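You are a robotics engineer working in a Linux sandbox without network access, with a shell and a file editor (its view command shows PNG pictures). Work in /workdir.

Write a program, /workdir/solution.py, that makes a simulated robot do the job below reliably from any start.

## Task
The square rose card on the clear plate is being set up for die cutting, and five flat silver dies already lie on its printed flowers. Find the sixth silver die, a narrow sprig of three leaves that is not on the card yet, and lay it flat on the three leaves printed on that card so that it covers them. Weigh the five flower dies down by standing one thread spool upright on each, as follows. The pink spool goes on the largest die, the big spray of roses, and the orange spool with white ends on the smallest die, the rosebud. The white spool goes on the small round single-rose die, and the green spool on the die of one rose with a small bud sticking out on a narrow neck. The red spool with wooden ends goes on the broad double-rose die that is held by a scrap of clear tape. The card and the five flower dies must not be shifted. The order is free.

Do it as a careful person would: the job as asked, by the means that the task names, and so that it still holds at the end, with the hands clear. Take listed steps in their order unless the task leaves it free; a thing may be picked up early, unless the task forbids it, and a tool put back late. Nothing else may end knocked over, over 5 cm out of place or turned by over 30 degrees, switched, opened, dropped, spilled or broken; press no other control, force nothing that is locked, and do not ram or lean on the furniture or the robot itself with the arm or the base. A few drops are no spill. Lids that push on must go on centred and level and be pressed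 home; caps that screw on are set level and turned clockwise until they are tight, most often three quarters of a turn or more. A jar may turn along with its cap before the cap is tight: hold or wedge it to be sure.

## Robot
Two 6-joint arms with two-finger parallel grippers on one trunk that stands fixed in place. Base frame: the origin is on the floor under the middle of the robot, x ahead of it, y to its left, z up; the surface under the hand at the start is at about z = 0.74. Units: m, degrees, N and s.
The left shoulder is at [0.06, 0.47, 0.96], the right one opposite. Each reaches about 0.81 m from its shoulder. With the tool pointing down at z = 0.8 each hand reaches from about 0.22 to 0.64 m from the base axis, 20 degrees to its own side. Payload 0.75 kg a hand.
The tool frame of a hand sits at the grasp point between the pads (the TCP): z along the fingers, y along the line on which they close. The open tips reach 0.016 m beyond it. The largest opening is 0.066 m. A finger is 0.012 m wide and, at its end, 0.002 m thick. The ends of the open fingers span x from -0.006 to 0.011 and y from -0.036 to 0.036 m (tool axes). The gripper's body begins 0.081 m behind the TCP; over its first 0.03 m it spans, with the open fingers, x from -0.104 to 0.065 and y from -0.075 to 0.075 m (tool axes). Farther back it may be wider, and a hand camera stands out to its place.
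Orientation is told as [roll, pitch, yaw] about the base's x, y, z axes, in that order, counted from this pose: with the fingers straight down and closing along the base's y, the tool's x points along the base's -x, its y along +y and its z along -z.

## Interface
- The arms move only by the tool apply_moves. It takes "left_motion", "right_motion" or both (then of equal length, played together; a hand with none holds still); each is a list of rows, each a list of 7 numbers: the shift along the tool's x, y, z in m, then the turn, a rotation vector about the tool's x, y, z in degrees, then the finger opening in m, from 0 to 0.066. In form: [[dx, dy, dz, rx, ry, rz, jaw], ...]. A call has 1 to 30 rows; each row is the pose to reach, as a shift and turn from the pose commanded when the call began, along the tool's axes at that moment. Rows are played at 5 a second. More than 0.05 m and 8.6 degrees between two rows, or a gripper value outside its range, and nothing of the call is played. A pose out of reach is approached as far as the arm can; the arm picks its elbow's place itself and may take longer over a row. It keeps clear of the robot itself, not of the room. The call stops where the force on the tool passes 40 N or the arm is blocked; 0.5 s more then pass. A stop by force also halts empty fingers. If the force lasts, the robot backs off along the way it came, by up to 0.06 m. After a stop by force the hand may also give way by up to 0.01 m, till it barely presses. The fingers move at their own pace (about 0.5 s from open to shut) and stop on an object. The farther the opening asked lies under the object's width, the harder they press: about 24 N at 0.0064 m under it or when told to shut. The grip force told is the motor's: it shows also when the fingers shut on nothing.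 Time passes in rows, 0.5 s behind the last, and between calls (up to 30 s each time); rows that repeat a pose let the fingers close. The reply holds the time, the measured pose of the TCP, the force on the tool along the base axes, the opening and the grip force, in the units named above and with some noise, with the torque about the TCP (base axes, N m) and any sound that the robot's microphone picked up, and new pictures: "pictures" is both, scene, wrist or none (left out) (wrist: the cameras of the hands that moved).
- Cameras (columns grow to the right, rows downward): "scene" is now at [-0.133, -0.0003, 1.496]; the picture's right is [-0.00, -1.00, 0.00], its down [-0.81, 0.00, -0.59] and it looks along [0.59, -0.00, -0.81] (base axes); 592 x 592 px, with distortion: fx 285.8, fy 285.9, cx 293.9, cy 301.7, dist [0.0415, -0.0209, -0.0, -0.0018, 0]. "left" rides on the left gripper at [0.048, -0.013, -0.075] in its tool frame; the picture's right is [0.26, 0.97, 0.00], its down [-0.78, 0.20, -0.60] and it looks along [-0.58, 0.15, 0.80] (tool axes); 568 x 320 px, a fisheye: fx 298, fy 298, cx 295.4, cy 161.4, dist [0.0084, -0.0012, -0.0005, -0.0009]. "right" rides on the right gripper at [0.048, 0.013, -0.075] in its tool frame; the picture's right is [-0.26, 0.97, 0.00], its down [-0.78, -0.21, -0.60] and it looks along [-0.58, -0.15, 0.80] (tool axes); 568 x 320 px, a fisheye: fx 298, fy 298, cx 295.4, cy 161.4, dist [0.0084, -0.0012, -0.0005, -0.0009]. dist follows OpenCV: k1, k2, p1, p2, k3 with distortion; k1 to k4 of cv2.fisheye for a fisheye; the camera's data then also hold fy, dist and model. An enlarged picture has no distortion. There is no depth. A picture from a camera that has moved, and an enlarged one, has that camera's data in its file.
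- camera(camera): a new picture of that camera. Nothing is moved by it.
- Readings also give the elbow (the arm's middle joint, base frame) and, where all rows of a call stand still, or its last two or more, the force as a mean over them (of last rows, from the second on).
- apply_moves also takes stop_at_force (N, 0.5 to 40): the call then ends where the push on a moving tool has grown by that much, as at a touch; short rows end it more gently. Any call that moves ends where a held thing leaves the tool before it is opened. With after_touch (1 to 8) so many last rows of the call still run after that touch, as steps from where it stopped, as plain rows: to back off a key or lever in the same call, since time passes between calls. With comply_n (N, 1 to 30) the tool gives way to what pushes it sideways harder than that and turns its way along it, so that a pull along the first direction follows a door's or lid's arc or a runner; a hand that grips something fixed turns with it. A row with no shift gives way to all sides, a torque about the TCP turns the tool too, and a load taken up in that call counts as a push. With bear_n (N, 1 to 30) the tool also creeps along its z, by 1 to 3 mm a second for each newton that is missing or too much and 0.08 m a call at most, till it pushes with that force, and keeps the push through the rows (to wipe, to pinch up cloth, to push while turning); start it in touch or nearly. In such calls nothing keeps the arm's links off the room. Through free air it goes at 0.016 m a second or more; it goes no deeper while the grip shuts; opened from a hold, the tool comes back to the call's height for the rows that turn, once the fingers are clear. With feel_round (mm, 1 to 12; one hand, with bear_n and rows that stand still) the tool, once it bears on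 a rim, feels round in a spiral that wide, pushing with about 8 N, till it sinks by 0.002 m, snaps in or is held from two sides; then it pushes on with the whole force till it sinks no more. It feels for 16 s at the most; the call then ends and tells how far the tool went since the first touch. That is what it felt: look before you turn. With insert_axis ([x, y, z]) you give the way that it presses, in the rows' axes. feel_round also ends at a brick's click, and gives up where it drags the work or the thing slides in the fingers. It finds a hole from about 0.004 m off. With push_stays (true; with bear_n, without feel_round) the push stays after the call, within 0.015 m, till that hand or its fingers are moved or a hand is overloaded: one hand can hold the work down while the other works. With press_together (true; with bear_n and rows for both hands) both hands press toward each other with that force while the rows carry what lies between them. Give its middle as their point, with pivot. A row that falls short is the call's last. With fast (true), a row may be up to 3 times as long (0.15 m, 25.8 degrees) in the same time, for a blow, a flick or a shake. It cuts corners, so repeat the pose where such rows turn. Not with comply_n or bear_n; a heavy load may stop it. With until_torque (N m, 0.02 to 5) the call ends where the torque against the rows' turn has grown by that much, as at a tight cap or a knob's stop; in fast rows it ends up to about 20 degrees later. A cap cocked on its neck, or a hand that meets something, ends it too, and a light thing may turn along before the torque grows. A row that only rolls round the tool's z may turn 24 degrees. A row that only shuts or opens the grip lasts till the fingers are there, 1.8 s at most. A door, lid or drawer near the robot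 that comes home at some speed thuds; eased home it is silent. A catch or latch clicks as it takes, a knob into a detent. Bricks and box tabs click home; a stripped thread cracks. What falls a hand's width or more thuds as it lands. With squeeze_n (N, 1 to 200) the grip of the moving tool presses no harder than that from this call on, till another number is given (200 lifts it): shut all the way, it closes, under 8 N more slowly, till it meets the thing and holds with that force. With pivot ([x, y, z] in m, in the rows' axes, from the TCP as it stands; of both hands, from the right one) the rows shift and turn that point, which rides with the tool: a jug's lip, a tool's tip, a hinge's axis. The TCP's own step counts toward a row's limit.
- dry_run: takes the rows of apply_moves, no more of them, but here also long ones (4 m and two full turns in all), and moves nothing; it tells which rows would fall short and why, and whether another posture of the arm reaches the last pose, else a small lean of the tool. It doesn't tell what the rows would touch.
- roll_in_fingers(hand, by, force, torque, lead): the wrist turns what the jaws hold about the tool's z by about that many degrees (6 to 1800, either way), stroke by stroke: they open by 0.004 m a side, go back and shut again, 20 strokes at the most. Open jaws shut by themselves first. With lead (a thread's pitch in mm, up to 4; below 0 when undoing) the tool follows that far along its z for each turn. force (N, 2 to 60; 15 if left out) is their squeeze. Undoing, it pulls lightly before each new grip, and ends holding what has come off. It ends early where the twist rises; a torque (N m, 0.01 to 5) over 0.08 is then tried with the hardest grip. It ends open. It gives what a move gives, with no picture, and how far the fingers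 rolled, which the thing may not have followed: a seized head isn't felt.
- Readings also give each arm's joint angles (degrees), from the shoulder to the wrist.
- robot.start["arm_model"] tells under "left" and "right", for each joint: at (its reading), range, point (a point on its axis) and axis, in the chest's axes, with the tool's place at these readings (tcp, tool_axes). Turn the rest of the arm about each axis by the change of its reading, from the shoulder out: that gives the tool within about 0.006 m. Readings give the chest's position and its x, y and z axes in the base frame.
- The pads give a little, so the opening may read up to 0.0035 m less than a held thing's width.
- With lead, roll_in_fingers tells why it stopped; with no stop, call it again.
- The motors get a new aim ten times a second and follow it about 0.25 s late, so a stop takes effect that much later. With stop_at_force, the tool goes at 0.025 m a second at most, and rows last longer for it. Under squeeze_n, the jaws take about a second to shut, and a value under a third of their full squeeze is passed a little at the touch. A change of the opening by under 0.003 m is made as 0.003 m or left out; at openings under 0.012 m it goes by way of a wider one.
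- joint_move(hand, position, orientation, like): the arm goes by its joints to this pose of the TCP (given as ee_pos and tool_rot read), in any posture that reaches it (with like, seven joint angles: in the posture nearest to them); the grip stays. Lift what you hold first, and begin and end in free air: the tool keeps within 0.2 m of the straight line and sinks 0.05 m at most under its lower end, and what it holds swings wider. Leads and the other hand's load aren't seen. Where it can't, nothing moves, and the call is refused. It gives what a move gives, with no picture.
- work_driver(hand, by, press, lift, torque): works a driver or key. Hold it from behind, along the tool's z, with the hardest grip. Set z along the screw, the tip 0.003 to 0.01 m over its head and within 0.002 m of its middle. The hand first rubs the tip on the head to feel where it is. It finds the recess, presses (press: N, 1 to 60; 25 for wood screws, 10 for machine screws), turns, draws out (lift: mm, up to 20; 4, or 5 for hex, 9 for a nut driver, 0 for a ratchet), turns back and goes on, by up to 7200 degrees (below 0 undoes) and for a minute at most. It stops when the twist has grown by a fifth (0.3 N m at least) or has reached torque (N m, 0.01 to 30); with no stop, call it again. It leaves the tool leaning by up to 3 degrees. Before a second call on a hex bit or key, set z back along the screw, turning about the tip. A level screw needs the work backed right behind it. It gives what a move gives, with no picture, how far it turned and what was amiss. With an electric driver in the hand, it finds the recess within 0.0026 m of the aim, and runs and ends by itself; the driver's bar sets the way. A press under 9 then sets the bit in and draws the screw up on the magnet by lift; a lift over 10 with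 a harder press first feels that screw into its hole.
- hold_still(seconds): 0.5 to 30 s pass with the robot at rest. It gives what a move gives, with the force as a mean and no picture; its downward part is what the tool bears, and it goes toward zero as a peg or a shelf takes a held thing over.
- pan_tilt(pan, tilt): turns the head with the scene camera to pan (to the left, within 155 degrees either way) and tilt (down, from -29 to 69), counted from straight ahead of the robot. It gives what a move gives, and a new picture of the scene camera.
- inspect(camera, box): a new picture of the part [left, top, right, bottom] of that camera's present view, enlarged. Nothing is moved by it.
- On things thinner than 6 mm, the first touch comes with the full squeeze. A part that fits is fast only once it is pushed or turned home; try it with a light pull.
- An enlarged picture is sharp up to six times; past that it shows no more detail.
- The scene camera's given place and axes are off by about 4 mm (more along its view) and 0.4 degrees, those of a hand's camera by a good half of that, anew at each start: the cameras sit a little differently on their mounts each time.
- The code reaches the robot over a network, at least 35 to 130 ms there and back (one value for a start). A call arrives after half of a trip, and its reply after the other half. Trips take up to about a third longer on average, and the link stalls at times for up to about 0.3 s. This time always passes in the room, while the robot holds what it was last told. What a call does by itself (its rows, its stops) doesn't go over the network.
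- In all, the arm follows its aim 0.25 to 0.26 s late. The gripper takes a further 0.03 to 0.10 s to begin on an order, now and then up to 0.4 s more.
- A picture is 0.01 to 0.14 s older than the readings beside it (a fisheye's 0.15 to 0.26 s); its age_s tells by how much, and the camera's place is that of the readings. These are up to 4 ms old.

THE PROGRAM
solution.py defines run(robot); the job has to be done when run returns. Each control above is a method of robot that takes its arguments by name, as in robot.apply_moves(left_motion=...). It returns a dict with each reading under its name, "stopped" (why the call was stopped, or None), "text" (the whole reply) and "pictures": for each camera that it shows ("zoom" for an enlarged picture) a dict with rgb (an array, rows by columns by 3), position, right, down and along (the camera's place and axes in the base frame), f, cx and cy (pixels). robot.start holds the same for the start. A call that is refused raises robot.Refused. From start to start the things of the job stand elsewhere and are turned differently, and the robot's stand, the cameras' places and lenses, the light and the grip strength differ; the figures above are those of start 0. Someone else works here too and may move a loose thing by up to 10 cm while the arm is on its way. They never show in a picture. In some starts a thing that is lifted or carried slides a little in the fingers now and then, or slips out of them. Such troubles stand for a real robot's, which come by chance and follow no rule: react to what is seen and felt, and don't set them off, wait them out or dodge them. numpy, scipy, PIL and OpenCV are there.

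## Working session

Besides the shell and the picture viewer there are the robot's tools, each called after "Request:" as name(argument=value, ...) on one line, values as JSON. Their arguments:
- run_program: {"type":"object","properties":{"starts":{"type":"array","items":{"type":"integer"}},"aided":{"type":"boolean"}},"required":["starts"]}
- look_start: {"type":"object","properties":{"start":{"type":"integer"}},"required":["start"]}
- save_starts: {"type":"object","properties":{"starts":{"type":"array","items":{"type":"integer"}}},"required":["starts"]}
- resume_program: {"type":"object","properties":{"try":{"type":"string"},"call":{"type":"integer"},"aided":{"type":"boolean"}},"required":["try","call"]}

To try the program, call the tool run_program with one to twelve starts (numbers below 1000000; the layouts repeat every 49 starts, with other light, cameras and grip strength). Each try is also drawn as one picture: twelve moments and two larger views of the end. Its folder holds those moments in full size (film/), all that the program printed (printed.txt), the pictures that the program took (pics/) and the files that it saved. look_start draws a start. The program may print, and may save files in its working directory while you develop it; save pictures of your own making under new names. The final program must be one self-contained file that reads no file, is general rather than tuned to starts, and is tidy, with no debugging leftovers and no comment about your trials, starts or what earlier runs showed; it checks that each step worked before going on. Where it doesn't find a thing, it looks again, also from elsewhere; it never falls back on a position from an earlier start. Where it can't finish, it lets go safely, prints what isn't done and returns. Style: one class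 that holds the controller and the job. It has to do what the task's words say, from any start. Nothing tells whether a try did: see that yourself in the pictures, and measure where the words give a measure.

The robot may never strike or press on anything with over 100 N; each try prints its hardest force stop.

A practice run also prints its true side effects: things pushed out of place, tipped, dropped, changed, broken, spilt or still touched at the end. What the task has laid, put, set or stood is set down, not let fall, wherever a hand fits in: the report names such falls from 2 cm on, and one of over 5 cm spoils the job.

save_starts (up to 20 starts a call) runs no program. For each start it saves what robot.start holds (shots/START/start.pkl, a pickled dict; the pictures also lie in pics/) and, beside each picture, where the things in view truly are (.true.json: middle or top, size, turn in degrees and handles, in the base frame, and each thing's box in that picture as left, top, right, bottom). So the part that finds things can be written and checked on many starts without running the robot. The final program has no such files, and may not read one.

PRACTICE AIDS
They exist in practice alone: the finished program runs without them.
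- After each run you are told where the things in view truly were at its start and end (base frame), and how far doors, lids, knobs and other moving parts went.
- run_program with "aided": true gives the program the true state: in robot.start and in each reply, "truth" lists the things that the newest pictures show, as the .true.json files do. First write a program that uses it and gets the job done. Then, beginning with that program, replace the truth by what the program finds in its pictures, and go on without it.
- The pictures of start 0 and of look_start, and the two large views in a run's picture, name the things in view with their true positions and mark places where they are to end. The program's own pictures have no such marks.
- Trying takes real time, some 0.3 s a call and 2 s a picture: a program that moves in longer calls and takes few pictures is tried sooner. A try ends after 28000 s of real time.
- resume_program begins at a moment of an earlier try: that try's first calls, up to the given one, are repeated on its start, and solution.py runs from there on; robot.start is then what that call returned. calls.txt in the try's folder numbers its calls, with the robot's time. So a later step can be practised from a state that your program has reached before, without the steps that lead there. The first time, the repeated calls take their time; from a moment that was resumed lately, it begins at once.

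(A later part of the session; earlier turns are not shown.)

```bash
cd /workdir && ls src dev && wc -l src/* && sed -n 1,420p solution.py
```

```text
dev:
all.py
cams.py
cand.py
cand2.py
cand3.py
cardmap.py
cardmap2.py
cardmap3.py
cards.npy
dbg.py
drift.py
e1.py
e2.py
e3.py
e4.py
e5.py
e6.py
e7.py
edge.py
fin.py
finger.pkl
lay.py
leaf.npy
leaf0.npy
leaf2.npy
leafviews.pkl
lib.py
mont.py
obs.pkl
ov.py
pairs.py
plans.py
polys.pkl
r.sh
ridge.py
show.py
slide.py
slide2.py
slide3.py
strip.py
sum.py
t1.py
t10.py
t11.py
t12.py
t13.py
t14.py
t15.py
t16.py
t17.py
t18.py
t19.py
t2.py
t20.py
t21.py
t22.py
t23.py
t24.py
t25.py
t3.py
t4.py
t5.py
t6.py
t7.py
t8.py
t9.py
vis.py
x1.py
x10.py
x11.py
x12.py
x13.py
x2.py
x3.py
x4.py
x5.py
x6.py
x7.py
x8.py
x9.py

src:
00_head.py
10_geom.py
20_shapes.py
25_const.py
30_vision.py
40_room.py
50_ctrl.py
55_look.py
60_job.py
   19 src/00_head.py
  108 src/10_geom.py
   52 src/20_shapes.py
   44 src/25_const.py
  314 src/30_vision.py
   86 src/40_room.py
  306 src/50_ctrl.py
  100 src/55_look.py
  438 src/60_job.py
 1467 total
"""Lay the leaf die on the card's printed leaves and stand a thread spool on each flower die.

The scene camera finds the things roughly. The hand cameras then fit outline models to the edges
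in their pictures, which tells where the fingers truly are and what they hold.
Poses are 4x4 matrices, twists are [shift, rotation vector]; units are m and rad unless named.
"""
from functools import partial
from itertools import islice, product
from types import SimpleNamespace

import cv2
import numpy as np
from numpy.linalg import inv, norm
from scipy.ndimage import gaussian_filter1d
from scipy.optimize import linear_sum_assignment
from scipy.spatial.transform import Rotation

cv2.setNumThreads(1)
rad = np.radians


# ---------------------------------------------------------------- geometry

def frame(position, axes=None):
    pose = np.eye(4)
    pose[:3, 3] = position
    if axes is not None:
        pose[:3, :3] = axes
    return pose


def turn(vector):
    return cv2.Rodrigues(np.asarray(vector, float))[0]


def turn_of(axes):
    return Rotation.from_matrix(axes).as_rotvec()


def twist(six):
    return frame(six[:3], turn(six[3:]))


def twist_of(pose):
    return np.r_[pose[:3, 3], turn_of(pose[:3, :3])]


def nudged(pose, six):
    """The pose shifted, and turned about its own origin, along the base axes."""
    return frame(pose[:3, 3] + six[:3], turn(six[3:]) @ pose[:3, :3])


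def gap(goal, pose):
    """The nudge that takes pose to goal."""
    return np.r_[goal[:3, 3] - pose[:3, 3], turn_of(goal[:3, :3] @ pose[:3, :3].T)]


def adjoint(pose):
    axes = pose[:3, :3]
    matrix = np.kron(np.eye(2), axes)
    matrix[:3, 3:] = np.cross(np.eye(3), pose[:3, 3]) @ axes
    return matrix


def apply(pose, points):
    return np.asarray(points) @ pose[:3, :3].T + pose[:3, 3]


def flat(position, yaw=0.0):
    return frame(position, turn([0, 0, yaw]))


def yaw_of(pose):
    return np.arctan2(pose[1, 0], pose[0, 0])


def heading_of(tool):
    return np.arctan2(-tool[0, 1], tool[1, 1])


FACE_UP, FACE_DOWN = np.eye(3), np.diag([1.0, -1.0, -1.0])


def face_up(pose):
    return pose[2, 2] > 0


def level(pose):
    return frame(pose[:3, 3], turn([0, 0, yaw_of(pose)]) @ (FACE_UP if face_up(pose) else FACE_DOWN))


def turns(degrees, face=FACE_UP):
    """The axes of a flat thing at every so many degrees of yaw."""
    return [turn([0, 0, yaw]) @ face for yaw in rad(np.arange(0, 360, degrees))]


def wrap(angle):
    return (angle + np.pi) % (2 * np.pi) - np.pi


def raised(pose, height):
    return frame(pose[:3, 3] + [0, 0, height], pose[:3, :3])


def spread(shift, angle):
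    """Covariance of a twist from its standard deviations (one or three of each)."""
    return np.diag(np.r_[np.broadcast_to(shift, 3), np.broadcast_to(angle, 3)] ** 2)


FINGERS_DOWN = np.diag([-1.0, 1.0, -1.0])


def hand_pose(point, heading, lean, held=(0, 0, 0)):
    """The tool leaning toward heading, closing level, with its point `held` at `point`."""
    axes = turn([0, 0, heading]) @ turn([0, -lean, 0]) @ FINGERS_DOWN
    return frame(np.asarray(point) - axes @ held, axes)


def outline(text):
    """A counter-clockwise polygon in m from pairs in mm."""
    points = np.array([pair.split(",") for pair in text.split()], float) / 1000
    return points if cv2.contourArea(np.float32(points), True) > 0 else points[::-1]


def centroid(polygon):
    moments = cv2.moments(np.float32(polygon * 1000))
    return np.array([moments["m10"], moments["m01"]]) / moments["m00"] / 1000


# Outlines in mm: of the flower dies and the print about the card's middle, of the leaf die about its own.
FLOWER_DIES = {
    "rose spray": outline("""
        18.9,12.9 17.7,4.3 13.7,2.3 13.3,0.5 19.3,-0.5 20.7,-2.9 16.1,-7.5 10.5,-8.9 10.5,-10.5
        19.3,-12.1 27.3,-12.5 28.7,-15.1 27.7,-19.1 29.9,-22.7 32.7,-24.1 32.3,-26.5 28.3,-27.3
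        23.3,-25.5 19.9,-25.9 15.3,-19.1 10.3,-14.1 4.3,-12.5 -1.7,-7.9 -2.9,-8.5 -3.1,-12.1
        -4.9,-12.7 -7.7,-9.1 -11.3,-8.1 -9.1,-12.1 -7.9,-22.1 -8.9,-27.1 -13.5,-32.9 -17.1,-29.7
        -21.1,-27.7 -23.7,-21.1 -24.3,-12.5 -26.3,-12.9 -27.5,-15.5 -33.7,-17.7 -38.7,-19.9
        -40.1,-16.1 -39.7,-8.1 -36.3,-2.1 -30.1,2.3 -42.7,13.9 -50.7,15.1 -54.3,13.9 -54.7,17.9
        -57.7,21.9 -59.1,32.9 -62.3,30.7 -70.9,29.5 -70.3,39.9 -72.1,48.9 -70.1,56.9 -62.1,61.9
        -67.7,71.3 -66.3,72.3 -58.3,63.9 -56.3,59.9 -55.5,53.9 -48.7,55.1 -42.7,53.9 -36.7,50.9
        -35.7,60.9 -32.3,65.5 -25.7,67.1 -21.1,65.5 -19.9,54.3 -13.9,54.3 -13.7,60.7 -10.7,61.5
        -9.7,54.5 -3.1,51.9 -0.1,48.9 0.1,45.5 -2.1,43.5 -0.1,33.1 6.3,32.3 17.3,19.9"""),
    "double rose": outline("""
        71.7,33.9 69.9,25.9 65.7,22.9 62.7,15.9 56.3,14.3 46.9,16.3 42.9,15.3 37.7,18.7 34.9,29.1
        33.9,20.9 31.7,19.7 30.3,21.3 29.9,26.3 24.9,25.5 16.9,32.5 15.9,36.3 11.7,40.5 6.9,39.9
        4.7,42.3 4.3,56.9 8.3,62.3 14.9,64.3 17.3,68.3 25.7,69.5 28.3,71.3 31.3,69.9 34.9,71.5
        40.3,68.9 48.3,68.3 52.3,66.3 54.7,61.9 54.9,52.3 60.3,51.5 65.3,47.5 67.7,41.3 70.3,38.9"""),
    "single rose": outline("""
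        71.1,-15.3 67.9,-22.5 61.3,-26.7 57.3,-27.1 51.3,-32.5 47.7,-31.3 45.5,-34.3 43.3,-32.5
        43.7,-29.5 40.7,-23.1 38.1,-22.5 34.1,-16.1 32.7,-9.1 36.5,-5.7 38.3,0.9 51.3,7.5 57.3,6.7
        62.3,2.9 68.9,-8.1 67.9,-12.1"""),
    "rose and bud": outline("""
        -12.7,-53.1 -13.7,-58.1 -16.3,-62.1 -16.9,-67.1 -21.7,-70.1 -29.7,-70.7 -34.3,-73.3
        -39.7,-73.1 -42.3,-71.3 -44.3,-73.5 -47.1,-70.7 -50.7,-70.7 -57.1,-66.1 -61.7,-65.1
        -65.3,-57.7 -64.3,-50.1 -60.3,-44.1 -59.7,-39.7 -53.5,-38.9 -53.5,-37.1 -68.7,-36.9
        -73.1,-32.5 -73.7,-21.7 -70.7,-20.1 -69.1,-15.7 -62.3,-13.1 -59.7,-8.9 -51.7,-9.5
        -45.1,-14.1 -43.9,-23.7 -38.3,-24.3 -37.5,-26.5 -39.7,-28.1 -46.3,-28.7 -46.7,-31.3
        -27.1,-29.5 -23.1,-37.1 -19.1,-47.7 -15.1,-48.9"""),
    "rosebud": outline("""
        18.7,-42.1 16.7,-44.5 16.1,-48.1 13.3,-48.9 13.3,-53.1 10.3,-56.7 3.9,-59.1 3.7,-63.1
        1.3,-64.1 -0.1,-59.1 -6.7,-50.1 -8.5,-43.1 -8.1,-38.1 -2.7,-32.7 5.3,-32.1 12.3,-33.3
        17.3,-37.7"""),
}
PRINTED_LEAVES = [
    outline("""
        70.1,-38.3 67.7,-43.1 65.7,-48.5 61.3,-52.5 55.9,-53.7 49.9,-52.5 51.3,-48.1 53.7,-42.1
        58.5,-37.5 64.3,-36.5"""),
    outline("""
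        47.5,-54.7 41.9,-57.7 36.3,-59.9 31.9,-59.9 26.9,-57.1 23.1,-52.3 28.7,-49.1 34.9,-46.7
        39.5,-47.3 43.9,-50.3"""),
    outline("""
        27.3,-58.7 25.3,-64.1 22.5,-69.5 17.9,-73.1 12.9,-74.1 6.9,-72.9 8.3,-68.1 11.3,-62.1
        16.3,-57.7 21.9,-56.7"""),
]
LEAF_DIE = outline("""
    -26.5,-5.0 -24.1,-5.2 -15.9,-2.8 -10.2,2.8 -8.0,-1.3 -0.9,-4.7 7.0,-4.3 10.9,-2.9 18.6,-6.7
    26.8,-6.5 33.5,-3.8 36.4,0.8 28.5,5.4 26.4,5.9 19.4,5.2 13.9,0.9 11.0,0.8 13.8,4.2 12.9,7.1
    9.4,7.1 6.5,2.4 3.4,7.7 2.2,9.1 -5.8,11.5 -12.8,10.6 -12.5,7.4 -13.4,5.8 -18.8,7.9 -24.9,7.7
    -26.7,7.3 -32.6,3.3 -36.7,-0.8""")

TABLE_Z = 0.7403
CARD_Z = 0.7457
CARD_HALF = 0.0762
DIE_THICK, RIDGE_INSET = 0.0008, 0.0005
LID_RADIUS, LID_Z, JAR_RADIUS = 0.0248, 0.836, 0.031

# The leaf die's x runs along the sprig. It is pushed at its far tip and pinched across its near leaf.
LEAF = "leaf"
LEAF_ON_CARD = flat([0.0384, -0.0555, 0], rad(28))
LEAF_NEAR = 0.0045
# The share of the leaf die's outline that has to show where it is expected, and among look-alikes.
LEAF_LIKELY, LEAF_SURE = 0.6, 0.72
LEAF_TIP = np.array([0.0364, 0.0005, 0])
LEAF_PINCH = flat([-0.0253, 0.0011, 0], rad(13))
LEAF_MIDDLES = np.array([[-0.023, 0.0015, 0], [-0.003, 0.003, 0], [0.024, -0.0005, 0]])

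SPOOL_RADIUS, SPOOL_HEIGHT, THREAD_RADIUS = 0.014, 0.043, 0.0123
SPOOL_MIDDLE = np.array([0, 0, SPOOL_HEIGHT / 2])
# A spool's rims as (radius, height): top, hole, under the top flange, the thread's lower end, two of the foot.
SPOOL_RIMS = [(0.014, 0.042), (0.003, 0.043), (0.0139, 0.0387), (0.0123, 0.0073), (0.014, 0.0042), (0.014, 0.001)]
# Each spool's die and tints (see spool_tints), the farthest die first.
SPOOLS = {
    "white": ("single rose", (0.08, -0.05, 0.02)),
    "red": ("double rose", (0.98, -0.09, 0.52)),
    "orange": ("rosebud", (0.6, -0.68, 0.03)),
    "pink": ("rose spray", (0.48, 0.13, 0.02)),
    "green": ("rose and bud", (-0.5, -0.52, 0.03)),
}

# The shut finger's silhouette in the tool frame: outer edge, the tip's two corners, far edge.
FINGER = np.array([[12.7, 11.5, -4.1], [9.0, 0.15, 17.4], [-1.1, -0.1, 16.7], [-13.6, 3.3, -18.5]]) / 1000
FINGERTIP = FINGER[1] * [1, 0, 1]
SPOOL_HOLD, LEAF_HOLD = np.array([0.0045, 0, 0.015]), np.array([0.0035, 0, 0.0125])
PINCH_N, PRESS, ASTRIDE = 7, 0.007, 0.045
OPEN, ROUND_SPOOL, OFF_SPOOL, ROUND_LEAF, SHUT = 0.066, 0.046, 0.038, 0.024, 0.001
HANDS = ("right", "left")
JOINTS = [0, 1, 3, 4, 5, 6]
UPPER_ARM, FOREARM, WRIST_TO_TCP, WRIST_REACH = 0.306, 0.3, 0.2, 0.584
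PLATFORM_X, PLATFORM_Z = 0.18, 0.84
CLEAR_Z = 0.89
IMPOSSIBLE = 100
RELAY_X, RELAY_COST = -0.172, 3
TRIES = 6


# ---------------------------------------------------------------- pictures and outline models
# A model maps the thing's pose in the camera to edge points, their tangents and their kinds.

EDGE, TO_PINK, TO_LIGHT, COLOUR = range(4)
PINKNESS = np.float32([0.5, -1, 0.5])


def camera_pose(picture):
    return frame(picture["position"], np.array([picture["right"], picture["down"], picture["along"]]).T)


def pixels(picture, points):
    """Where points given in the camera's frame show in the picture."""
    x, y, z = np.moveaxis(points, -1, 0)
    k = picture.get("dist")
    if picture.get("model") == "fisheye":
        radius = np.maximum(np.hypot(x, y), 1e-9)
        angle = np.arctan2(radius, z)
        scale = angle * np.polyval([*k[::-1], 1], angle ** 2) / radius
        x, y = x * scale, y * scale
    else:
        x, y = x / np.maximum(z, 1e-3), y / np.maximum(z, 1e-3)
        if k is not None:
            r2 = x * x + y * y
            scale = 1 + r2 * (k[0] + r2 * (k[1] + r2 * k[4]))
            x, y = (x * scale + 2 * k[2] * x * y + k[3] * (r2 + 2 * x * x),
                    y * scale + 2 * k[3] * x * y + k[2] * (r2 + 2 * y * y))
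    return np.stack([picture["cx"] + picture["f"] * x, picture["cy"] + picture.get("fy", picture["f"]) * y], -1)


def sample(image, where):
    return cv2.remap(image, np.ascontiguousarray(where, np.float32), None, cv2.INTER_LINEAR)


def make_view(picture, camera):
    """A picture with its camera's pose and the channels in which edges are sought."""
    rgb = cv2.GaussianBlur(picture["rgb"].astype(np.float32), (0, 0), 0.8)
    log = np.log(rgb + 0.08 * np.percentile(rgb.max(2), 85) + 1)
    return SimpleNamespace(picture=picture, camera=camera, rgb=rgb, log=log, light=log.mean(2),
                           pink=log @ PINKNESS,
                           free=np.ones(rgb.shape[:2], np.uint8), fields={})


def hide(view, points, margin=3):
    """Leave out of the view whatever the hull of these world points covers."""
    local = apply(inv(view.camera), points)
    if local[:, 2].min() > 0.005:
        hull = cv2.convexHull(np.int32(np.clip(pixels(view.picture, local), -9999, 9999)))
        cv2.fillConvexPoly(view.free, hull, 0)
        cv2.polylines(view.free, [hull], True, 0, 2 * margin + 1)
        view.fields.clear()


def gradients(image):
    return (np.atleast_3d(cv2.Sobel(image, cv2.CV_32F, *d, scale=1 / 8)) for d in ((1, 0), (0, 1)))


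def edge_lines(image, floor):
    """Each pixel's edge direction with its angle doubled, fading below the contrast `floor`."""
    gx, gy = gradients(image)
    return np.dstack([(gx * gx - gy * gy).mean(2), 2 * (gx * gy).mean(2)]) / (
        (gx * gx + gy * gy).mean(2, keepdims=True) + floor ** 2)


def doubled(normals):
    return np.stack([normals[..., 0] ** 2 - normals[..., 1] ** 2, 2 * normals[..., 0] * normals[..., 1]], -1)


def edge_field(view, kind, blur):
    """Edge directions (doubled where the side does not matter), spread over `blur` pixels."""
    if (kind, blur) not in view.fields:
        if blur:
            field = cv2.GaussianBlur(edge_field(view, kind, 0), (0, 0), blur) * np.hypot(blur, 1.2) / 1.2
        elif kind in (EDGE, COLOUR):
            field = edge_lines(view.light if kind == EDGE else view.log, 0.02) * view.free[..., None]
        else:
            field = np.dstack([*gradients(cv2.GaussianBlur(view.pink, (0, 0), 0.8) if kind == TO_PINK else view.light)])
            size = norm(field, axis=2, keepdims=True)
            field = field * view.free[..., None] * size / (size ** 2 + 0.04 ** 2)
        view.fields[kind, blur] = field.astype(np.float32)
    return view.fields[kind, blur]


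def project_edges(view, pose, points, tangents):
    """Pixels, unit normals and pixels per metre of edge points of a thing at `pose` in the camera."""
    local = apply(pose, points)
    where = pixels(view.picture, local)
    along = (pixels(view.picture, local + 1e-4 * tangents @ pose[:3, :3].T) - where) / 1e-4
    scale = np.maximum(norm(along, axis=-1), 1e-6)
    return where, np.stack([along[..., 1], -along[..., 0]], -1) / scale[..., None], scale


def pixel_jacobian(view, pose, points, where):
    return np.stack([(pixels(view.picture, apply(pose @ twist(step), points)) - where) / 1e-4
                     for step in 1e-4 * np.eye(6)], -1)


def edge_score(view, where, normals, kinds, blur):
    """Mean agreement with the picture's edges of each row of placed edge points."""
    total = 0
    for kind in set(kinds):
        chosen = kinds == kind
        wanted = doubled(normals[chosen]) if kind in (EDGE, COLOUR) else normals[chosen]
        total = total + (sample(edge_field(view, kind, blur), where[:, chosen]) * wanted).sum((1, 2))
    return total / len(kinds)


def is_free(view, where, border=4):
    height, width = view.free.shape
    inside = np.all((where > border) & (where < [width - 1 - border, height - 1 - border]), -1)
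    column, row = np.clip(np.round(where), 0, [width - 1, height - 1]).astype(int).T
    return inside & (view.free[row, column] > 0)


def search(view, pose, model, cov, count=300, tries=900):
    """The twist within `cov` that best lays the model on the edges, by sampling from coarse to fine."""
    random = np.random.default_rng(0)
    points, tangents, kinds = model(pose)
    where, _, scale = project_edges(view, pose, points, tangents)
    weight = np.minimum(scale, 2 * np.median(scale)) * np.where(is_free(view, where, -10), 1, 0.02)
    chosen = np.searchsorted(np.cumsum(weight) / weight.sum(), (np.arange(count) + 0.5) / count)
    points, tangents, kinds = points[chosen], tangents[chosen], kinds[chosen]
    mean, scatter, precision = np.zeros(6), cov, inv(cov)
    for blur in (8, 6, 4, 3, 2, 1.3):
        anchor = mean
        where, normals, _ = project_edges(view, pose @ twist(anchor), points, tangents)
        slope = pixel_jacobian(view, pose @ twist(anchor), points, where).reshape(-1, 6)
        for _ in range(2):
            guesses = random.standard_normal((tries, 6)) @ np.linalg.cholesky(scatter).T + mean
            guesses[0] = mean
            placed = where + ((guesses - anchor) @ slope.T).reshape(tries, -1, 2)
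            score = 400 * edge_score(view, placed, normals, kinds, blur) - (guesses @ precision * guesses).sum(1)
            best = guesses[np.argsort(-score)[:tries // 25]]
            mean, scatter = best[:tries // 80].mean(0), 1.6 * np.cov(best.T) + 0.06 * scatter
    return mean


def nearest_edges(view, where, normals, kinds, reach):
    """Offset along each normal to the strongest edge within reach, and that edge's strength."""
    steps = np.arange(-reach - 3, reach + 3.01, 0.5)
    line = where[:, None] + steps[None, :, None] * normals[:, None]
    side = np.c_[-normals[:, 1], normals[:, 0]][:, None]
    colour = sum(sample(view.log, line + k * side) for k in (-1, 0, 1)) / 3
    light, rise = colour.mean(2), (colour[:, 8:-4] - colour[:, 4:-8]) / 2
    groove = np.maximum(light[:, 9:-3] + light[:, 3:-9] - 2 * light[:, 6:-6], 0) * 0.58
    strength = np.choose(kinds[:, None], [np.hypot(rise.mean(2), groove), rise @ PINKNESS, rise.mean(2),
                                          norm(rise, axis=2) / np.sqrt(3)])
    peak = np.clip(strength.argmax(1), 1, strength.shape[1] - 2)
    before, at, after = (strength[np.arange(len(peak)), peak + k] for k in (-1, 0, 1))
    offset = steps[6:-6][peak] + 0.25 * np.clip((before - after) / np.minimum(before + after - 2 * at, -1e-9), -1, 1)
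    return offset, np.where((at >= before) & (at >= after) & (at > 0.008), at, 0)


def refine(view, guess, model, cov, shift):
    """Draw a model that lies by the twist `shift` off its guessed pose onto the nearest edges."""
    start, precision = inv(view.camera) @ guess, inv(cov)
    for reach in (4, 3, 2, 2):
        pose = start @ twist(shift)
        points, tangents, kinds = model(pose)
        where, normals, scale = project_edges(view, pose, points, tangents)
        seen = is_free(view, where)
        if seen.sum() < 10:
            return SimpleNamespace(pose=guess, twist=np.zeros(6), info=np.zeros((6, 6)), share=0.0, count=0)
        points, kinds, where, normals, scale = (a[seen] for a in (points, kinds, where, normals, scale))
        offset, strength = nearest_edges(view, where, normals, kinds, reach)
        slope = np.einsum("ni,nij->nj", normals, pixel_jacobian(view, pose, points, where))
        trust = strength ** 2 / (strength ** 2 + 0.02 ** 2) * np.minimum(1, scale / np.median(scale))
        trust *= min(1, 60 / max(trust.sum(), 1)) / 0.5 ** 2
        step = np.zeros(6)
        for _ in range(6):
            miss = offset - slope @ step
            weight = trust / (1 + (miss / (0.35 * reach)) ** 2) ** 2
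            info = slope.T @ (slope * weight[:, None])
            step = np.linalg.solve(info + precision, slope.T @ (weight * offset) - precision @ shift)
        shift = twist_of(twist(shift) @ twist(step))
    good = (strength > 0) & (np.abs(miss) < 1)
    return SimpleNamespace(pose=guess @ twist(shift), twist=shift, info=info, share=good.mean(), count=good.sum())


def fit(view, guess, model, cov):
    """Fit a model whose world pose is about `guess`, within the covariance `cov` of its own twist.

    Gives the pose, the twist to it, the picture's information on that twist, and the share and
    number of visible edge points that lie on an edge.
    """
    shifts = search(view, inv(view.camera) @ guess, model, cov), np.zeros(6)
    return max((refine(view, guess, model, cov, shift) for shift in shifts), key=lambda found: found.count)


def from_above(view, centre, xs, ys):
    """A level grid round `centre`, the colours that the view shows there, and where these can be used."""
    grid = np.dstack([*np.meshgrid(xs, ys), np.zeros((len(ys), len(xs)))]) + centre
    local = apply(inv(view.camera), grid)
    where = pixels(view.picture, local)
    usable = cv2.erode(np.uint8(sample(view.free, where) * (local[..., 2] > 0.02)), np.ones((5, 5)))
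```

```bash
cd /workdir && sed -n 420,930p solution.py
```

```text
    usable = cv2.erode(np.uint8(sample(view.free, where) * (local[..., 2] > 0.02)), np.ones((5, 5)))
    return grid, sample(view.log, where), usable


def match(view, centre, reach, model, attitudes=(FACE_UP,), step=0.001, count=1, apart=0.016):
    """The best places for a model's flat outline on the level plane through `centre`, as (score, pose)."""
    points, tangents, _ = model(frame([0, 0, 1], FINGERS_DOWN))
    radius = int(norm(points[:, :2], axis=1).max() / step) + 2
    ticks = np.arange(-(reach // step) - radius, reach // step + radius + 1) * step
    grid, colours, usable = from_above(view, centre, ticks, ticks)
    lines = edge_lines(cv2.GaussianBlur(colours, (0, 0), 0.7), 0.025) * usable[..., None]
    lines = cv2.GaussianBlur(np.float32(lines), (0, 0), 0.9)
    scores = []
    for axes in attitudes:
        column, row = np.round(points @ axes.T / step + radius).astype(int).T[:2]
        kernel = np.zeros((2 * radius + 1, 2 * radius + 1, 2), np.float32)
        directions = doubled(tangents @ axes.T)
        # Without its mean direction, a long outline is not drawn to straight edges.
        np.add.at(kernel, (row, column), (directions.mean(0) - directions) / len(points))
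        scores.append(cv2.matchTemplate(lines, kernel, cv2.TM_CCORR))
    best, found = np.max(scores, 0), []
    for _ in range(count):
        row, column = np.unravel_index(best.argmax(), best.shape)
        axes = attitudes[np.argmax([score[row, column] for score in scores])]
        found.append((best[row, column], frame(grid[row + radius, column + radius], axes)))
        cv2.circle(best, (int(column), int(row)), round(apart / step), -1, -1)
    return found


def plate_model(parts, spacing):
    """Flat shapes given as (polygon, kind, thickness). An edge that faces the camera shows its wall."""
    rows = []
    for polygon, kind, thickness in parts:
        for a, b in zip(polygon, np.roll(polygon, -1, 0)):
            count = max(1, round(norm(b - a) / spacing))
            rows += [[*(a + (b - a) * (k + 0.5) / count), thickness, *((a - b) / norm(b - a)), 0, kind]
                     for k in range(count)]
    points, tangents, kinds = np.split(np.array(rows), [3, 6], 1)

    def model(pose):
        facing = np.cross(tangents, inv(pose)[:3, 3] - points)[:, 2] > 0
        return points * np.where(facing[:, None], [1, 1, 0.5], 1), tangents, kinds.ravel().astype(int)
    return model


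def circle(radius, count=48):
    angle = (np.arange(count) + 0.5) * 2 * np.pi / count
    return radius * np.c_[np.cos(angle), np.sin(angle)]


def spool_model(pose):
    """The rims and flanks of a spool, whose origin is the middle of its foot, that the camera can see."""
    eye = inv(pose)[:3, 3]
    ring, side, parts = circle(1), eye[:2] / norm(eye[:2]), []
    for index, (radius, height) in enumerate(SPOOL_RIMS):
        near = (ring, ring[::2], ring[ring @ eye[:2] > radius])[min(index, 2)]
        parts.append(np.c_[radius * near, np.full(len(near), height), near[:, 1], -near[:, 0], 0 * near[:, 0]])
    toward = min(THREAD_RADIUS / norm(eye[:2]), 1)
    for sign in (-1, 1):
        flank = THREAD_RADIUS * (toward * side + sign * np.sqrt(1 - toward ** 2) * side[::-1] * [-1, 1])
        parts.append([[*flank, height, 0, 0, 1] for height in np.linspace(0.009, 0.035, 16)])
    points, tangents = np.hsplit(np.vstack(parts), 2)
    shown = spool_shows(eye, points)
    return points[shown], tangents[shown], np.full(shown.sum(), COLOUR)


def spool_shows(eye, points):
    """Whether points on a spool are clear of its top flange as seen from `eye`."""
    under = SPOOL_RIMS[2][1]
    crossing = points + (eye - points) * ((under - points[:, 2]) / (eye[2] - points[:, 2]))[:, None]
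    return (points[:, 2] >= under) | (norm(crossing[:, :2], axis=1) > SPOOL_RADIUS + 0.0005)


def spool_tints(view, pose):
    """Log ratios red/green and blue/green of a spool's thread and red/blue of its top; None if it is hidden."""
    eye, ring = (inv(pose) @ view.camera)[:3, 3], circle(1)
    facing = THREAD_RADIUS * ring[ring @ eye[:2] > 0.6 * norm(eye[:2])]
    thread = np.array([[*point, height] for point in facing for height in np.linspace(0.011, 0.033, 8)])
    colours = []
    for points in (thread[spool_shows(eye, thread)], np.c_[0.009 * ring, np.full(len(ring), SPOOL_HEIGHT)]):
        where = pixels(view.picture, apply(inv(view.camera) @ pose, points))
        where = where[is_free(view, where)]
        if len(where) < 12:
            return None
        colours.append(np.log(np.median(sample(view.rgb, where[None])[0], 0) + 8))
    (red, green, blue), top = colours
    return np.array([red - green, blue - green, top[0] - top[2]])


def finger_corners(opening, side):
    return (FINGER + [0, opening / 2, 0]) * [1, side, 1]


def finger_model(opening):
    points, tangents = [], []
    for side in (-1, 1):
        corners = finger_corners(opening, side)
        for a, b, count, end in zip(corners, corners[1:], (14, 8, 20), (0.06, 0.15, 0.06)):
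            points.append(np.linspace(a + end * (b - a), b - end * (b - a), count))
            tangents.append(np.tile(side * (a - b) / norm(b - a), (count, 1)))
    points, tangents = np.vstack(points), np.vstack(tangents)
    return lambda pose: (points, tangents, np.full(len(points), TO_LIGHT))


CARD_BORDER = CARD_HALF * np.array([[1, 1], [-1, 1], [-1, -1], [1, -1]])
CARD_PARTS = [(CARD_BORDER, TO_PINK, 0)] + [(die, EDGE, DIE_THICK) for die in FLOWER_DIES.values()]
CARD_MODEL = plate_model(CARD_PARTS + [(leaf, EDGE, 0) for leaf in PRINTED_LEAVES], 0.0015)
LEAF_BACK_MODEL = plate_model([(LEAF_DIE, EDGE, DIE_THICK)], 0.0007)
LID_MODEL = plate_model([(circle(LID_RADIUS, 120), COLOUR, 0)], 0.002)
SPOOL_TOP_MODEL = plate_model([(circle(radius), COLOUR, 0) for radius, _ in SPOOL_RIMS[:2]], 0.002)


def leaf_model(pose):
    """The leaf die's outline or, on its underside, the cutting ridge that runs just inside it."""
    points, tangents, kinds = LEAF_BACK_MODEL(pose)
    if inv(pose)[2, 3] < 0:
        points = points * [1, 1, 0] + RIDGE_INSET * np.cross(tangents, [0, 0, 1])
    return points, tangents, kinds


# ---------------------------------------------------------------- room for the hand

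def hand_points(opening):
    """Points on the fingers, the gripper's body and the camera, in the tool frame."""
    points = [[x, y, -0.081] for x in np.linspace(-0.104, 0.065, 6) for y in np.linspace(-0.075, 0.075, 7)]
    points += [[0.06, y, -0.068] for y in (-0.03, -0.01, 0.01, 0.03)]
    for back in (0, 0.012, 0.024, 0.04, 0.058, 0.078):
        for x in np.linspace(-0.001 - 0.36 * back, 0.009 + 0.17 * back, 3):
            for y in (0, min(0.002 + 0.53 * back, 0.042)):
                points += [[x, side * (opening / 2 + y), 0.017 - back] for side in (-1, 1)]
    return np.array(points)


def spool_points(pose):
    return apply(pose, [[*point, height] for point in circle(SPOOL_RADIUS, 12) for height in (0, SPOOL_HEIGHT)])


def leaf_points(pose=np.eye(4)):
    return apply(pose, np.c_[LEAF_DIE, np.zeros(len(LEAF_DIE))])


def clearance(poses, points, obstacles):
    """How near the tool's points come to the robot's platform and to posts given as (x, y, radius, top)."""
    placed = np.vstack([apply(pose, points) for pose in poses])
    least = np.maximum(placed[:, 0] - PLATFORM_X, placed[:, 2] - PLATFORM_Z).min()
    for x, y, radius, top in obstacles:
        least = min(least, np.maximum(np.hypot(placed[:, 0] - x, placed[:, 1] - y) - radius, placed[:, 2] - top).min())
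    return least


def along(way, spacing):
    """Poses at about this spacing on the straight lines through the poses of a way."""
    poses = [way[0]]
    for start, goal in zip(way, way[1:]):
        step = gap(goal, start)
        count = int(max(norm(step[:3]), 0.1 * norm(step[3:])) / spacing) + 1
        poses += [nudged(start, step * (k + 1) / count) for k in range(count)]
    return poses


def free_ways(start, goal, points, obstacles, rises=()):
    """Ways to the goal on which the points keep clear: straight, then round, then over the obstacles."""
    wanted = min(0.012, clearance([start, goal], points, obstacles) - 0.001)
    step, ticks, ways = gap(goal, start), np.arange(-0.18, 0.181, 0.02), [([goal], 0)]
    for via in np.dstack(np.meshgrid(ticks, ticks)).reshape(-1, 2) + (start[:2, 3] + goal[:2, 3]) / 2:
        before, after = norm(via - start[:2, 3]), norm(via - goal[:2, 3])
        axes = nudged(start, step * before / (before + after))[:3, :3]
        ways.append(([frame([*via, max(start[2, 3], goal[2, 3])], axes), goal], before + after))
    ways += [([raised(start, rise), raised(goal, rise), goal], 1 + rise) for rise in rises]
    for way, _ in sorted(ways, key=lambda entry: entry[1]):
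        if clearance(along([start, *way], 0.01), points, obstacles) >= wanted:
            yield way


def backed(pose, distance):
    return pose @ frame([0, 0, -distance])


def overhead(pose):
    """The pose drawn back along the fingers till it is above everything on the table."""
    return backed(pose, max(CLEAR_Z - pose[2, 3], 0) / max(-pose[2, 2], 0.6))


def spool_hold(lean):
    """An upright spool's pose in the frame of a tool that leans so. Its x is the tool's heading."""
    return inv(hand_pose(SPOOL_MIDDLE, 0, lean, SPOOL_HOLD))


def leaf_in(view, middle, reach, heights, share):
    """The leaf die's pose, with either face up, if the view shows that share of its outline on one of these levels."""
    guesses = [guess for height in heights for face in (FACE_UP, FACE_DOWN)
               for _, guess in match(view, [*middle[:2], height], reach, leaf_model, turns(5, face), 0.0012, 6, 0.006)]
    cov = spread(0.001, [0.005, 0.005, 0.03])
    found = max((fit(view, guess, leaf_model, cov) for guess in guesses), key=lambda found: found.count)
    return level(found.pose) if found.share > share and found.count > 110 else None


def on_lid(leaf):
    return leaf[2, 3] > LID_Z - 0.02


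def leaf_miss(pose, goal):
    """How far the leaf die's outline lies from its goal at the worst, seen from above."""
    return norm(leaf_points(pose)[:, :2] - leaf_points(goal)[:, :2], axis=1).max()


class Trouble(Exception):
    """A step did not work."""


class DieSetter:
    """The arms' controller and the job."""

    def __init__(self, robot):
        self.robot = robot
        self.readings = robot.start
        self.arms = {hand: self.make_arm(hand) for hand in HANDS}
        self.scene = robot.start["pictures"]["scene"]
        self.scene_fix = np.eye(4)
        self.card = self.jar = None
        self.edge = -np.inf
        self.spools = {}
        self.leaf_laid = False
        self.tries = dict.fromkeys([LEAF, *SPOOLS], TRIES)

    # ------------------------------------------------------------ arm model

    def make_arm(self, hand):
        start = self.robot.start
        model = start["arm_model"][hand]
        chest = frame(start["chest position"], np.array(start["chest axes"]).T)
        axes = np.array(model["axis"])[JOINTS] @ chest[:3, :3].T
        tool = chest @ frame(model["tcp"], Rotation.from_matrix(np.array(model["tool_axes"]).T).as_matrix())
        points = apply(chest, np.array(model["point"])[JOINTS])
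        # How the tool lies off its reading: joint zeros, wrist sag, tool twist, base twist, a local rest.
        deviations = np.r_[0.012, 0.003, 0.01, 0.03, 0.028, 0.02, 0.033, [0.0025] * 3, [0.003] * 3,
                           0.008, 0.008, 0.003, [0.01] * 3, [0.0014] * 3, [0.003] * 3]
        return SimpleNamespace(
            zero=rad(model["at"])[JOINTS], limits=rad(model["range"])[JOINTS], points=points,
            axes=axes / norm(axes, axis=1, keepdims=True), tool=tool, shoulder=points[1],
            command=self.read_pose(hand), aim_known=False, opening=OPEN, calibrated=False, taken_at=None,
            mount=inv(self.read_pose(hand)) @ camera_pose(start["pictures"][hand]),
            error=np.zeros(25), cov=np.diag(deviations ** 2), local=np.diag(deviations[19:] ** 2),
            fixed_at=rad(model["at"])[JOINTS])

    def forward(self, hand, joints):
        """The tool's pose as it would be read at these joint angles, and its Jacobian."""
        arm, pose, axes, points = self.arms[hand], np.eye(4), [], []
        for axis, point, angle in zip(arm.axes, arm.points, joints - arm.zero):
            axes.append(pose[:3, :3] @ axis)
            points.append(apply(pose, point))
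            rotation = turn(axis * angle)
            pose = pose @ frame(point - rotation @ point, rotation)
        pose = pose @ arm.tool
        return pose, np.vstack([np.cross(axes, pose[:3, 3] - np.array(points)).T, np.transpose(axes)])

    def error_terms(self, hand, joints):
        """The read pose, its Jacobian, and the map from the error's parameters to the tool's true nudge."""
        pose, jacobian = self.forward(hand, joints)
        kept = np.exp(-0.5 * (norm(joints - self.arms[hand].fixed_at) / 0.3) ** 2)
        terms = np.c_[jacobian, -jacobian[:, 4] * jacobian[2, 4], np.kron(np.eye(2), pose[:3, :3]),
                      adjoint(frame([0.5, 0, TABLE_Z] - pose[:3, 3])), kept * np.eye(6)]
        return pose, jacobian, terms

    def solve(self, hand, goal, joints, true=True):
        """Joint angles near `joints` that truly give the goal (or read as it), or come nearest to it."""
        arm, weights = self.arms[hand], np.repeat([1, WRIST_TO_TCP], 3)
        for _ in range(30):
            pose, jacobian, terms = self.error_terms(hand, joints)
            miss = gap(goal, nudged(pose, terms @ arm.error * true)) * weights
            if norm(miss) < 2e-5:
                break
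            jacobian = jacobian * weights[:, None]
            step = np.linalg.solve(jacobian.T @ jacobian + 1e-5 * np.eye(6), jacobian.T @ miss)
            joints = np.clip(joints + step * min(1, 0.4 / np.abs(step).max()), *arm.limits.T)
            joints[2] = max(joints[2], rad(16))
        return joints

    def read_pose(self, hand):
        axes = Rotation.from_euler("xyz", self.readings[hand + "_tool_rot"], degrees=True).as_matrix()
        return frame(self.readings[hand + "_ee_pos"], axes @ FINGERS_DOWN)

    def joints(self, hand):
        return self.solve(hand, self.read_pose(hand), rad(self.readings[hand + "_joint angles"])[JOINTS], true=False)

    def tool(self, hand):
        """The best estimate of where the tool truly is."""
        return nudged(self.read_pose(hand), self.error_terms(hand, self.joints(hand))[2] @ self.arms[hand].error)

    def strain(self, hand, pose):
        """How awkward a pose is: up to about 1 is easy. On a stretched arm, friction reads as a large force."""
        out = pose[:3, 3] - WRIST_TO_TCP * pose[:3, 2] - self.arms[hand].shoulder
        span, azimuth = norm(out), np.arctan2(out[1], out[0])
        if not 0.2 < span < WRIST_REACH:
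            return IMPOSSIBLE
        droop = np.arccos((span ** 2 + FOREARM ** 2 - UPPER_ARM ** 2) / (2 * span * FOREARM)) - np.arcsin(out[2] / span)
        along, aside, up = pose[:3, 2] @ turn([0, 0, azimuth]) @ turn([0, droop, 0])
        bend, roll, spin = np.arccos(along), np.arctan2(aside, -up), wrap(heading_of(pose) - azimuth)
        if not rad(24) < bend < rad(118) or abs(roll) > rad(75) or abs(spin) > rad(140):
            return IMPOSSIBLE
        stretch = 0.13 / (1 - (span / (UPPER_ARM + FOREARM)) ** 2)
        return (roll / 0.7) ** 2 + (spin / 1.1) ** 2 + stretch ** 3 + (rad(24) / bend) ** 4

    def nearer_hand(self, point):
        return min(HANDS, key=lambda hand: norm(point - self.arms[hand].shoulder))

    def outward(self, hand, point):
        out = np.asarray(point)[:2] - self.arms[hand].shoulder[:2]
        return np.arctan2(out[1], out[0])

    # ------------------------------------------------------------ moving

    def friction_band(self, hand, joints):
        """How far a joint's aim must lie from it to keep it moving backward (row 0) or forward (row 1)."""
        pose = self.forward(hand, joints)[0]
        lever = norm((pose[:3, 3] - WRIST_TO_TCP * pose[:3, 2] - self.arms[hand].shoulder)[:2]) - 0.38
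        return rad([[-0.14, -2.1 - 3.6 * lever, -0.85, -0.13, -0.2, -0.17],
                    [0.15, 0.02 - 2.7 * lever, 0.02, 0.13, 0.18, 0.2]])

    def play(self, hand, aims, **options):
        """Send poses as rows, in as many calls as they need."""
        arm = self.arms[hand]
        poses, last = [], arm.command
        for aim in aims:
            step = gap(aim, last)
            count = int(max(norm(step[:3]) / 0.045, norm(step[3:]) / rad(8))) + 1
            poses += [nudged(last, step * (k + 1) / count) for k in range(count)]
            last = aim
        for first in range(0, len(poses), 30):
            steps = [twist_of(inv(arm.command) @ pose) for pose in poses[first:first + 30]]
            rows = [[*map(float, step[:3]), *map(float, np.degrees(step[3:])), arm.opening] for step in steps]
            self.readings = self.robot.apply_moves(**{hand + "_motion": rows}, **options)
            arm.command = poses[first:first + 30][-1]
            if self.readings["stopped"]:
                arm.command, arm.aim_known = self.read_pose(hand), False
                raise Trouble(f"the {hand} arm was stopped: {self.readings['stopped']}")

    def move(self, hand, *goals, speed=0.12, rest=1, **options):
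        """Take the tool through true poses in straight lines, aiming past each joint's sag and friction."""
        arm = self.arms[hand]
        joints = began = self.joints(hand)
        lead = self.solve(hand, arm.command, joints, true=False) - joints
        here, path = self.tool(hand), []
        for goal in goals:
            step = gap(goal, here)
            if goal is not goals[-1] and norm(step) < 0.002:
                continue
            count = int(max(norm(step[:3]), norm(step[3:]) * 0.2) / (speed * 0.2)) + 1
            shares = np.arange(1, count + 1) / count
            if goal is goals[-1] and count > 1:
                shares = 1 - np.linspace(1, 0, count + 3)[1:] ** 1.6
            for share in shares:
                joints = self.solve(hand, nudged(here, step * share), joints)
                path.append(joints)
            here = goal
        pose, _, terms = self.error_terms(hand, joints)
        if norm(gap(here, nudged(pose, terms @ arm.error))[:3]) > 0.003:
            raise Trouble(f"the {hand} arm cannot reach {np.round(here[:3, 3], 3)}")
        aims, last = [], began
        for joints in path:
            moving = np.abs(joints - last) > rad(0.03)
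            side = (joints > last).astype(int)
            lead = np.where(moving, self.friction_band(hand, joints)[side, range(6)], lead)
            if not aims:
                aims.append(self.forward(hand, last + lead)[0])
            aims.append(self.forward(hand, joints + lead)[0])
            last = np.where(moving, joints, last)
        self.play(hand, aims + aims[-1:] * rest, **options)

    def settle(self, hand, goal, across, upright, held=(0, 0, 0), tries=4):
        """Trim the tool's point `held` onto its goal, easing each joint up to the edge of its friction."""
        arm = self.arms[hand]
        for _ in range(tries):
            joints, miss = self.joints(hand), gap(goal @ frame(held), self.tool(hand) @ frame(held))
            if norm(miss[:2]) < across and abs(miss[2]) < upright and norm(miss[3:]) < rad(1):
                return
            pose, jacobian = self.forward(hand, joints)
            weights = np.array([1, 1, across / upright, 0.05, 0.05, 0.05])
            jacobian = weights[:, None] * (adjoint(frame(-pose[:3, :3] @ held)) @ jacobian)
            lead = self.solve(hand, arm.command, joints, true=False) - joints
            back, forth = self.friction_band(hand, joints)
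            step = np.linalg.lstsq(jacobian, weights * miss, rcond=None)[0]
            for _ in range(2):
                slack = np.where(step > 0, forth - lead, lead - back).clip(0)
                cost = np.diag((0.03 + 0.08 * slack / (forth - back)) ** 2)
                step = np.linalg.solve(jacobian.T @ jacobian + cost * 0.3, jacobian.T @ (weights * miss))
            margin = rad([0.07, 0.2, 0.3, 0.1, 0.2, 0.15])
            eased = np.where(step > 0, np.maximum(lead, forth - margin), np.minimum(lead, back + margin))
            lead = np.where(np.abs(step) * norm(jacobian, axis=0) > 0.0002, eased, lead)
            self.play(hand, [self.forward(hand, joints + lead + share * step)[0] for share in (0.3, 1, 1)])

    def slope(self, hand, point, height):
        """The shift from a point to `height` up the slope on which no joint has to turn back to come down."""
        return height * np.array([*-0.45 * turn([0, 0, self.outward(hand, point)])[:2, 0], 1])

    def ease_in(self, hand, goal, held):
        """Bring the tool's point `held` down its slope to the goal by small steps, with no trim at the end."""
        for _ in range(14):
            miss = gap(goal @ frame(held), self.tool(hand) @ frame(held))[:3]
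            if miss[2] > -0.001:
                break
            self.play(hand, [frame(miss * min(0.8, 0.002 / -miss[2])) @ self.arms[hand].command] * 2)
        return norm(miss)

    def still_aim(self, hand):
        """The aim that leaves every joint in the middle of its friction, so that the tool keeps still."""
        joints = self.joints(hand)
        return self.forward(hand, joints + self.friction_band(hand, joints).mean(0))[0]

    def reset_aim(self, hand):
        """Rows count from the arm's aim, which is unknown at first and after a stop. A joint move sets it."""
        arm, aim = self.arms[hand], self.still_aim(hand)
        angles = Rotation.from_matrix(aim[:3, :3] @ FINGERS_DOWN).as_euler("xyz", degrees=True)
        self.readings = self.robot.joint_move(hand=hand, position=aim[:3, 3].tolist(), orientation=angles.tolist(),
                                              like=self.readings[hand + "_joint angles"])
        arm.command = aim

    def fly(self, hand, goal):
        """Take the hand to a pose by a way that leads over everything."""
        arm = self.arms[hand]
        for tolerance in (0.006, 0.012):
            if not arm.aim_known:
                self.move(hand, overhead(self.tool(hand)))
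                self.reset_aim(hand)
            self.move(hand, overhead(self.tool(hand)), overhead(goal), goal, speed=0.18)
            arm.aim_known = norm(gap(goal, self.tool(hand))[:3]) < tolerance
            if arm.aim_known:
                return
        raise Trouble(f"the {hand} hand does not arrive")

    def park(self, hand):
        """Take the hand clear of the work and out of the scene camera's way."""
        pose = hand_pose([0.32, 0.78 * self.arms[hand].shoulder[1], 1.0], 0.5 * self.outward(hand, [0.32, 0]), 0)
        if norm(gap(pose, self.tool(hand))) > 0.1:
            self.fly(hand, pose)

    def travel(self, hand, goal):
        """Take the hand to a pose over the table, with the other hand parked."""
        self.park("left" if hand == "right" else "right")
        self.fly(hand, goal)

    def grip(self, hand, opening, rows=4, **options):
        """Open or shut the fingers with the tool held still."""
        self.arms[hand].opening = float(opening)
        self.play(hand, [self.still_aim(hand)] * rows, **options)

    def opening(self, hand):
        return self.readings[hand + "_opening"]

    # ------------------------------------------------------------ seeing

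    def zoom(self, camera, point, size, pose):
        """An enlarged picture, `size` pixels wide, round a world point; `pose` is the camera's."""
        picture = self.robot.start["pictures"][camera]
        height, width = picture["rgb"].shape[:2]
        size = int(min(size, height))
        corner = np.clip(pixels(picture, apply(inv(pose), point)) - size / 2, 0, [width - size, height - size])
        left, top = map(int, corner)
        return self.robot.inspect(camera=camera, box=[left, top, left + size, top + size])["pictures"]["zoom"]

    def scene_view(self, point, width):
        """An enlarged picture of the scene camera that spans about `width` round a point."""
        camera = self.scene_fix @ camera_pose(self.scene)
        picture = self.zoom("scene", point, self.scene["f"] * width / apply(inv(camera), point)[2], camera)
        return make_view(picture, self.scene_fix @ camera_pose(picture))

    def hand_view(self, hand, point=None, size=200, fingers=False):
        """A new picture of the hand's camera, enlarged round a point if one is given."""
        tool = self.tool(hand)
        camera = tool @ self.arms[hand].mount
        whole = point is None
        view = make_view(self.robot.camera(camera=hand)["pictures"][hand] if whole
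                         else self.zoom(hand, point, size, camera), camera)
        for side in () if fingers else (-1, 1):
            outer, near, far, back = finger_corners(self.opening(hand), side)
            wedge = [near, far, near + 3 * (outer - near), far + 1.9 * (back - far), [0.0, side * 0.07, -0.04]]
            hide(view, apply(tool, wedge), 3 if whole else 6)
        return view

    def find_mount(self, hand):
        """Measure where the camera sits from how it sees its own fingers."""
        arm, total, shift = self.arms[hand], np.zeros((6, 6)), np.zeros(6)
        cov = spread(0.004, 0.004)
        for opening in (0.03, OPEN):
            self.grip(hand, opening)
            view = self.hand_view(hand, fingers=True)
            found = fit(view, self.tool(hand), finger_model(self.opening(hand)), cov)
            if found.share > 0.6:
                total += found.info + inv(cov)
                shift += (found.info + inv(cov)) @ found.twist
        if not total.any():
            raise Trouble(f"the {hand} camera does not see its fingers")
        arm.mount = inv(twist(np.linalg.solve(total, shift))) @ arm.mount

    def fix_on_card(self, hand, view, model=CARD_MODEL):
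        """Correct the arm's error model, and the view's camera pose, by the card in the view."""
        arm, joints = self.arms[hand], self.joints(hand)
        kept = np.exp(-0.5 * (norm(joints - arm.fixed_at) / 0.3) ** 2)
        fade = np.r_[np.ones(19), np.full(6, kept)]
        arm.error, arm.cov, arm.fixed_at = arm.error * fade, arm.cov * np.outer(fade, fade), joints
        arm.cov[19:, 19:] += (1 - kept ** 2) * arm.local + spread(0.0002, 0.001)
        terms = adjoint(inv(self.card) @ frame(self.tool(hand)[:3, 3])) @ self.error_terms(hand, joints)[2]
        cov = 3 * terms @ arm.cov @ terms.T
        found = fit(view, self.card, model, cov)
        if found.share < 0.5 or found.count < 80:
            return False
        arm.cov = inv(inv(arm.cov) + terms.T @ found.info @ terms)
        arm.error = arm.error - arm.cov @ terms.T @ (found.info + inv(cov)) @ found.twist
        view.camera = self.tool(hand) @ arm.mount
        return True
```

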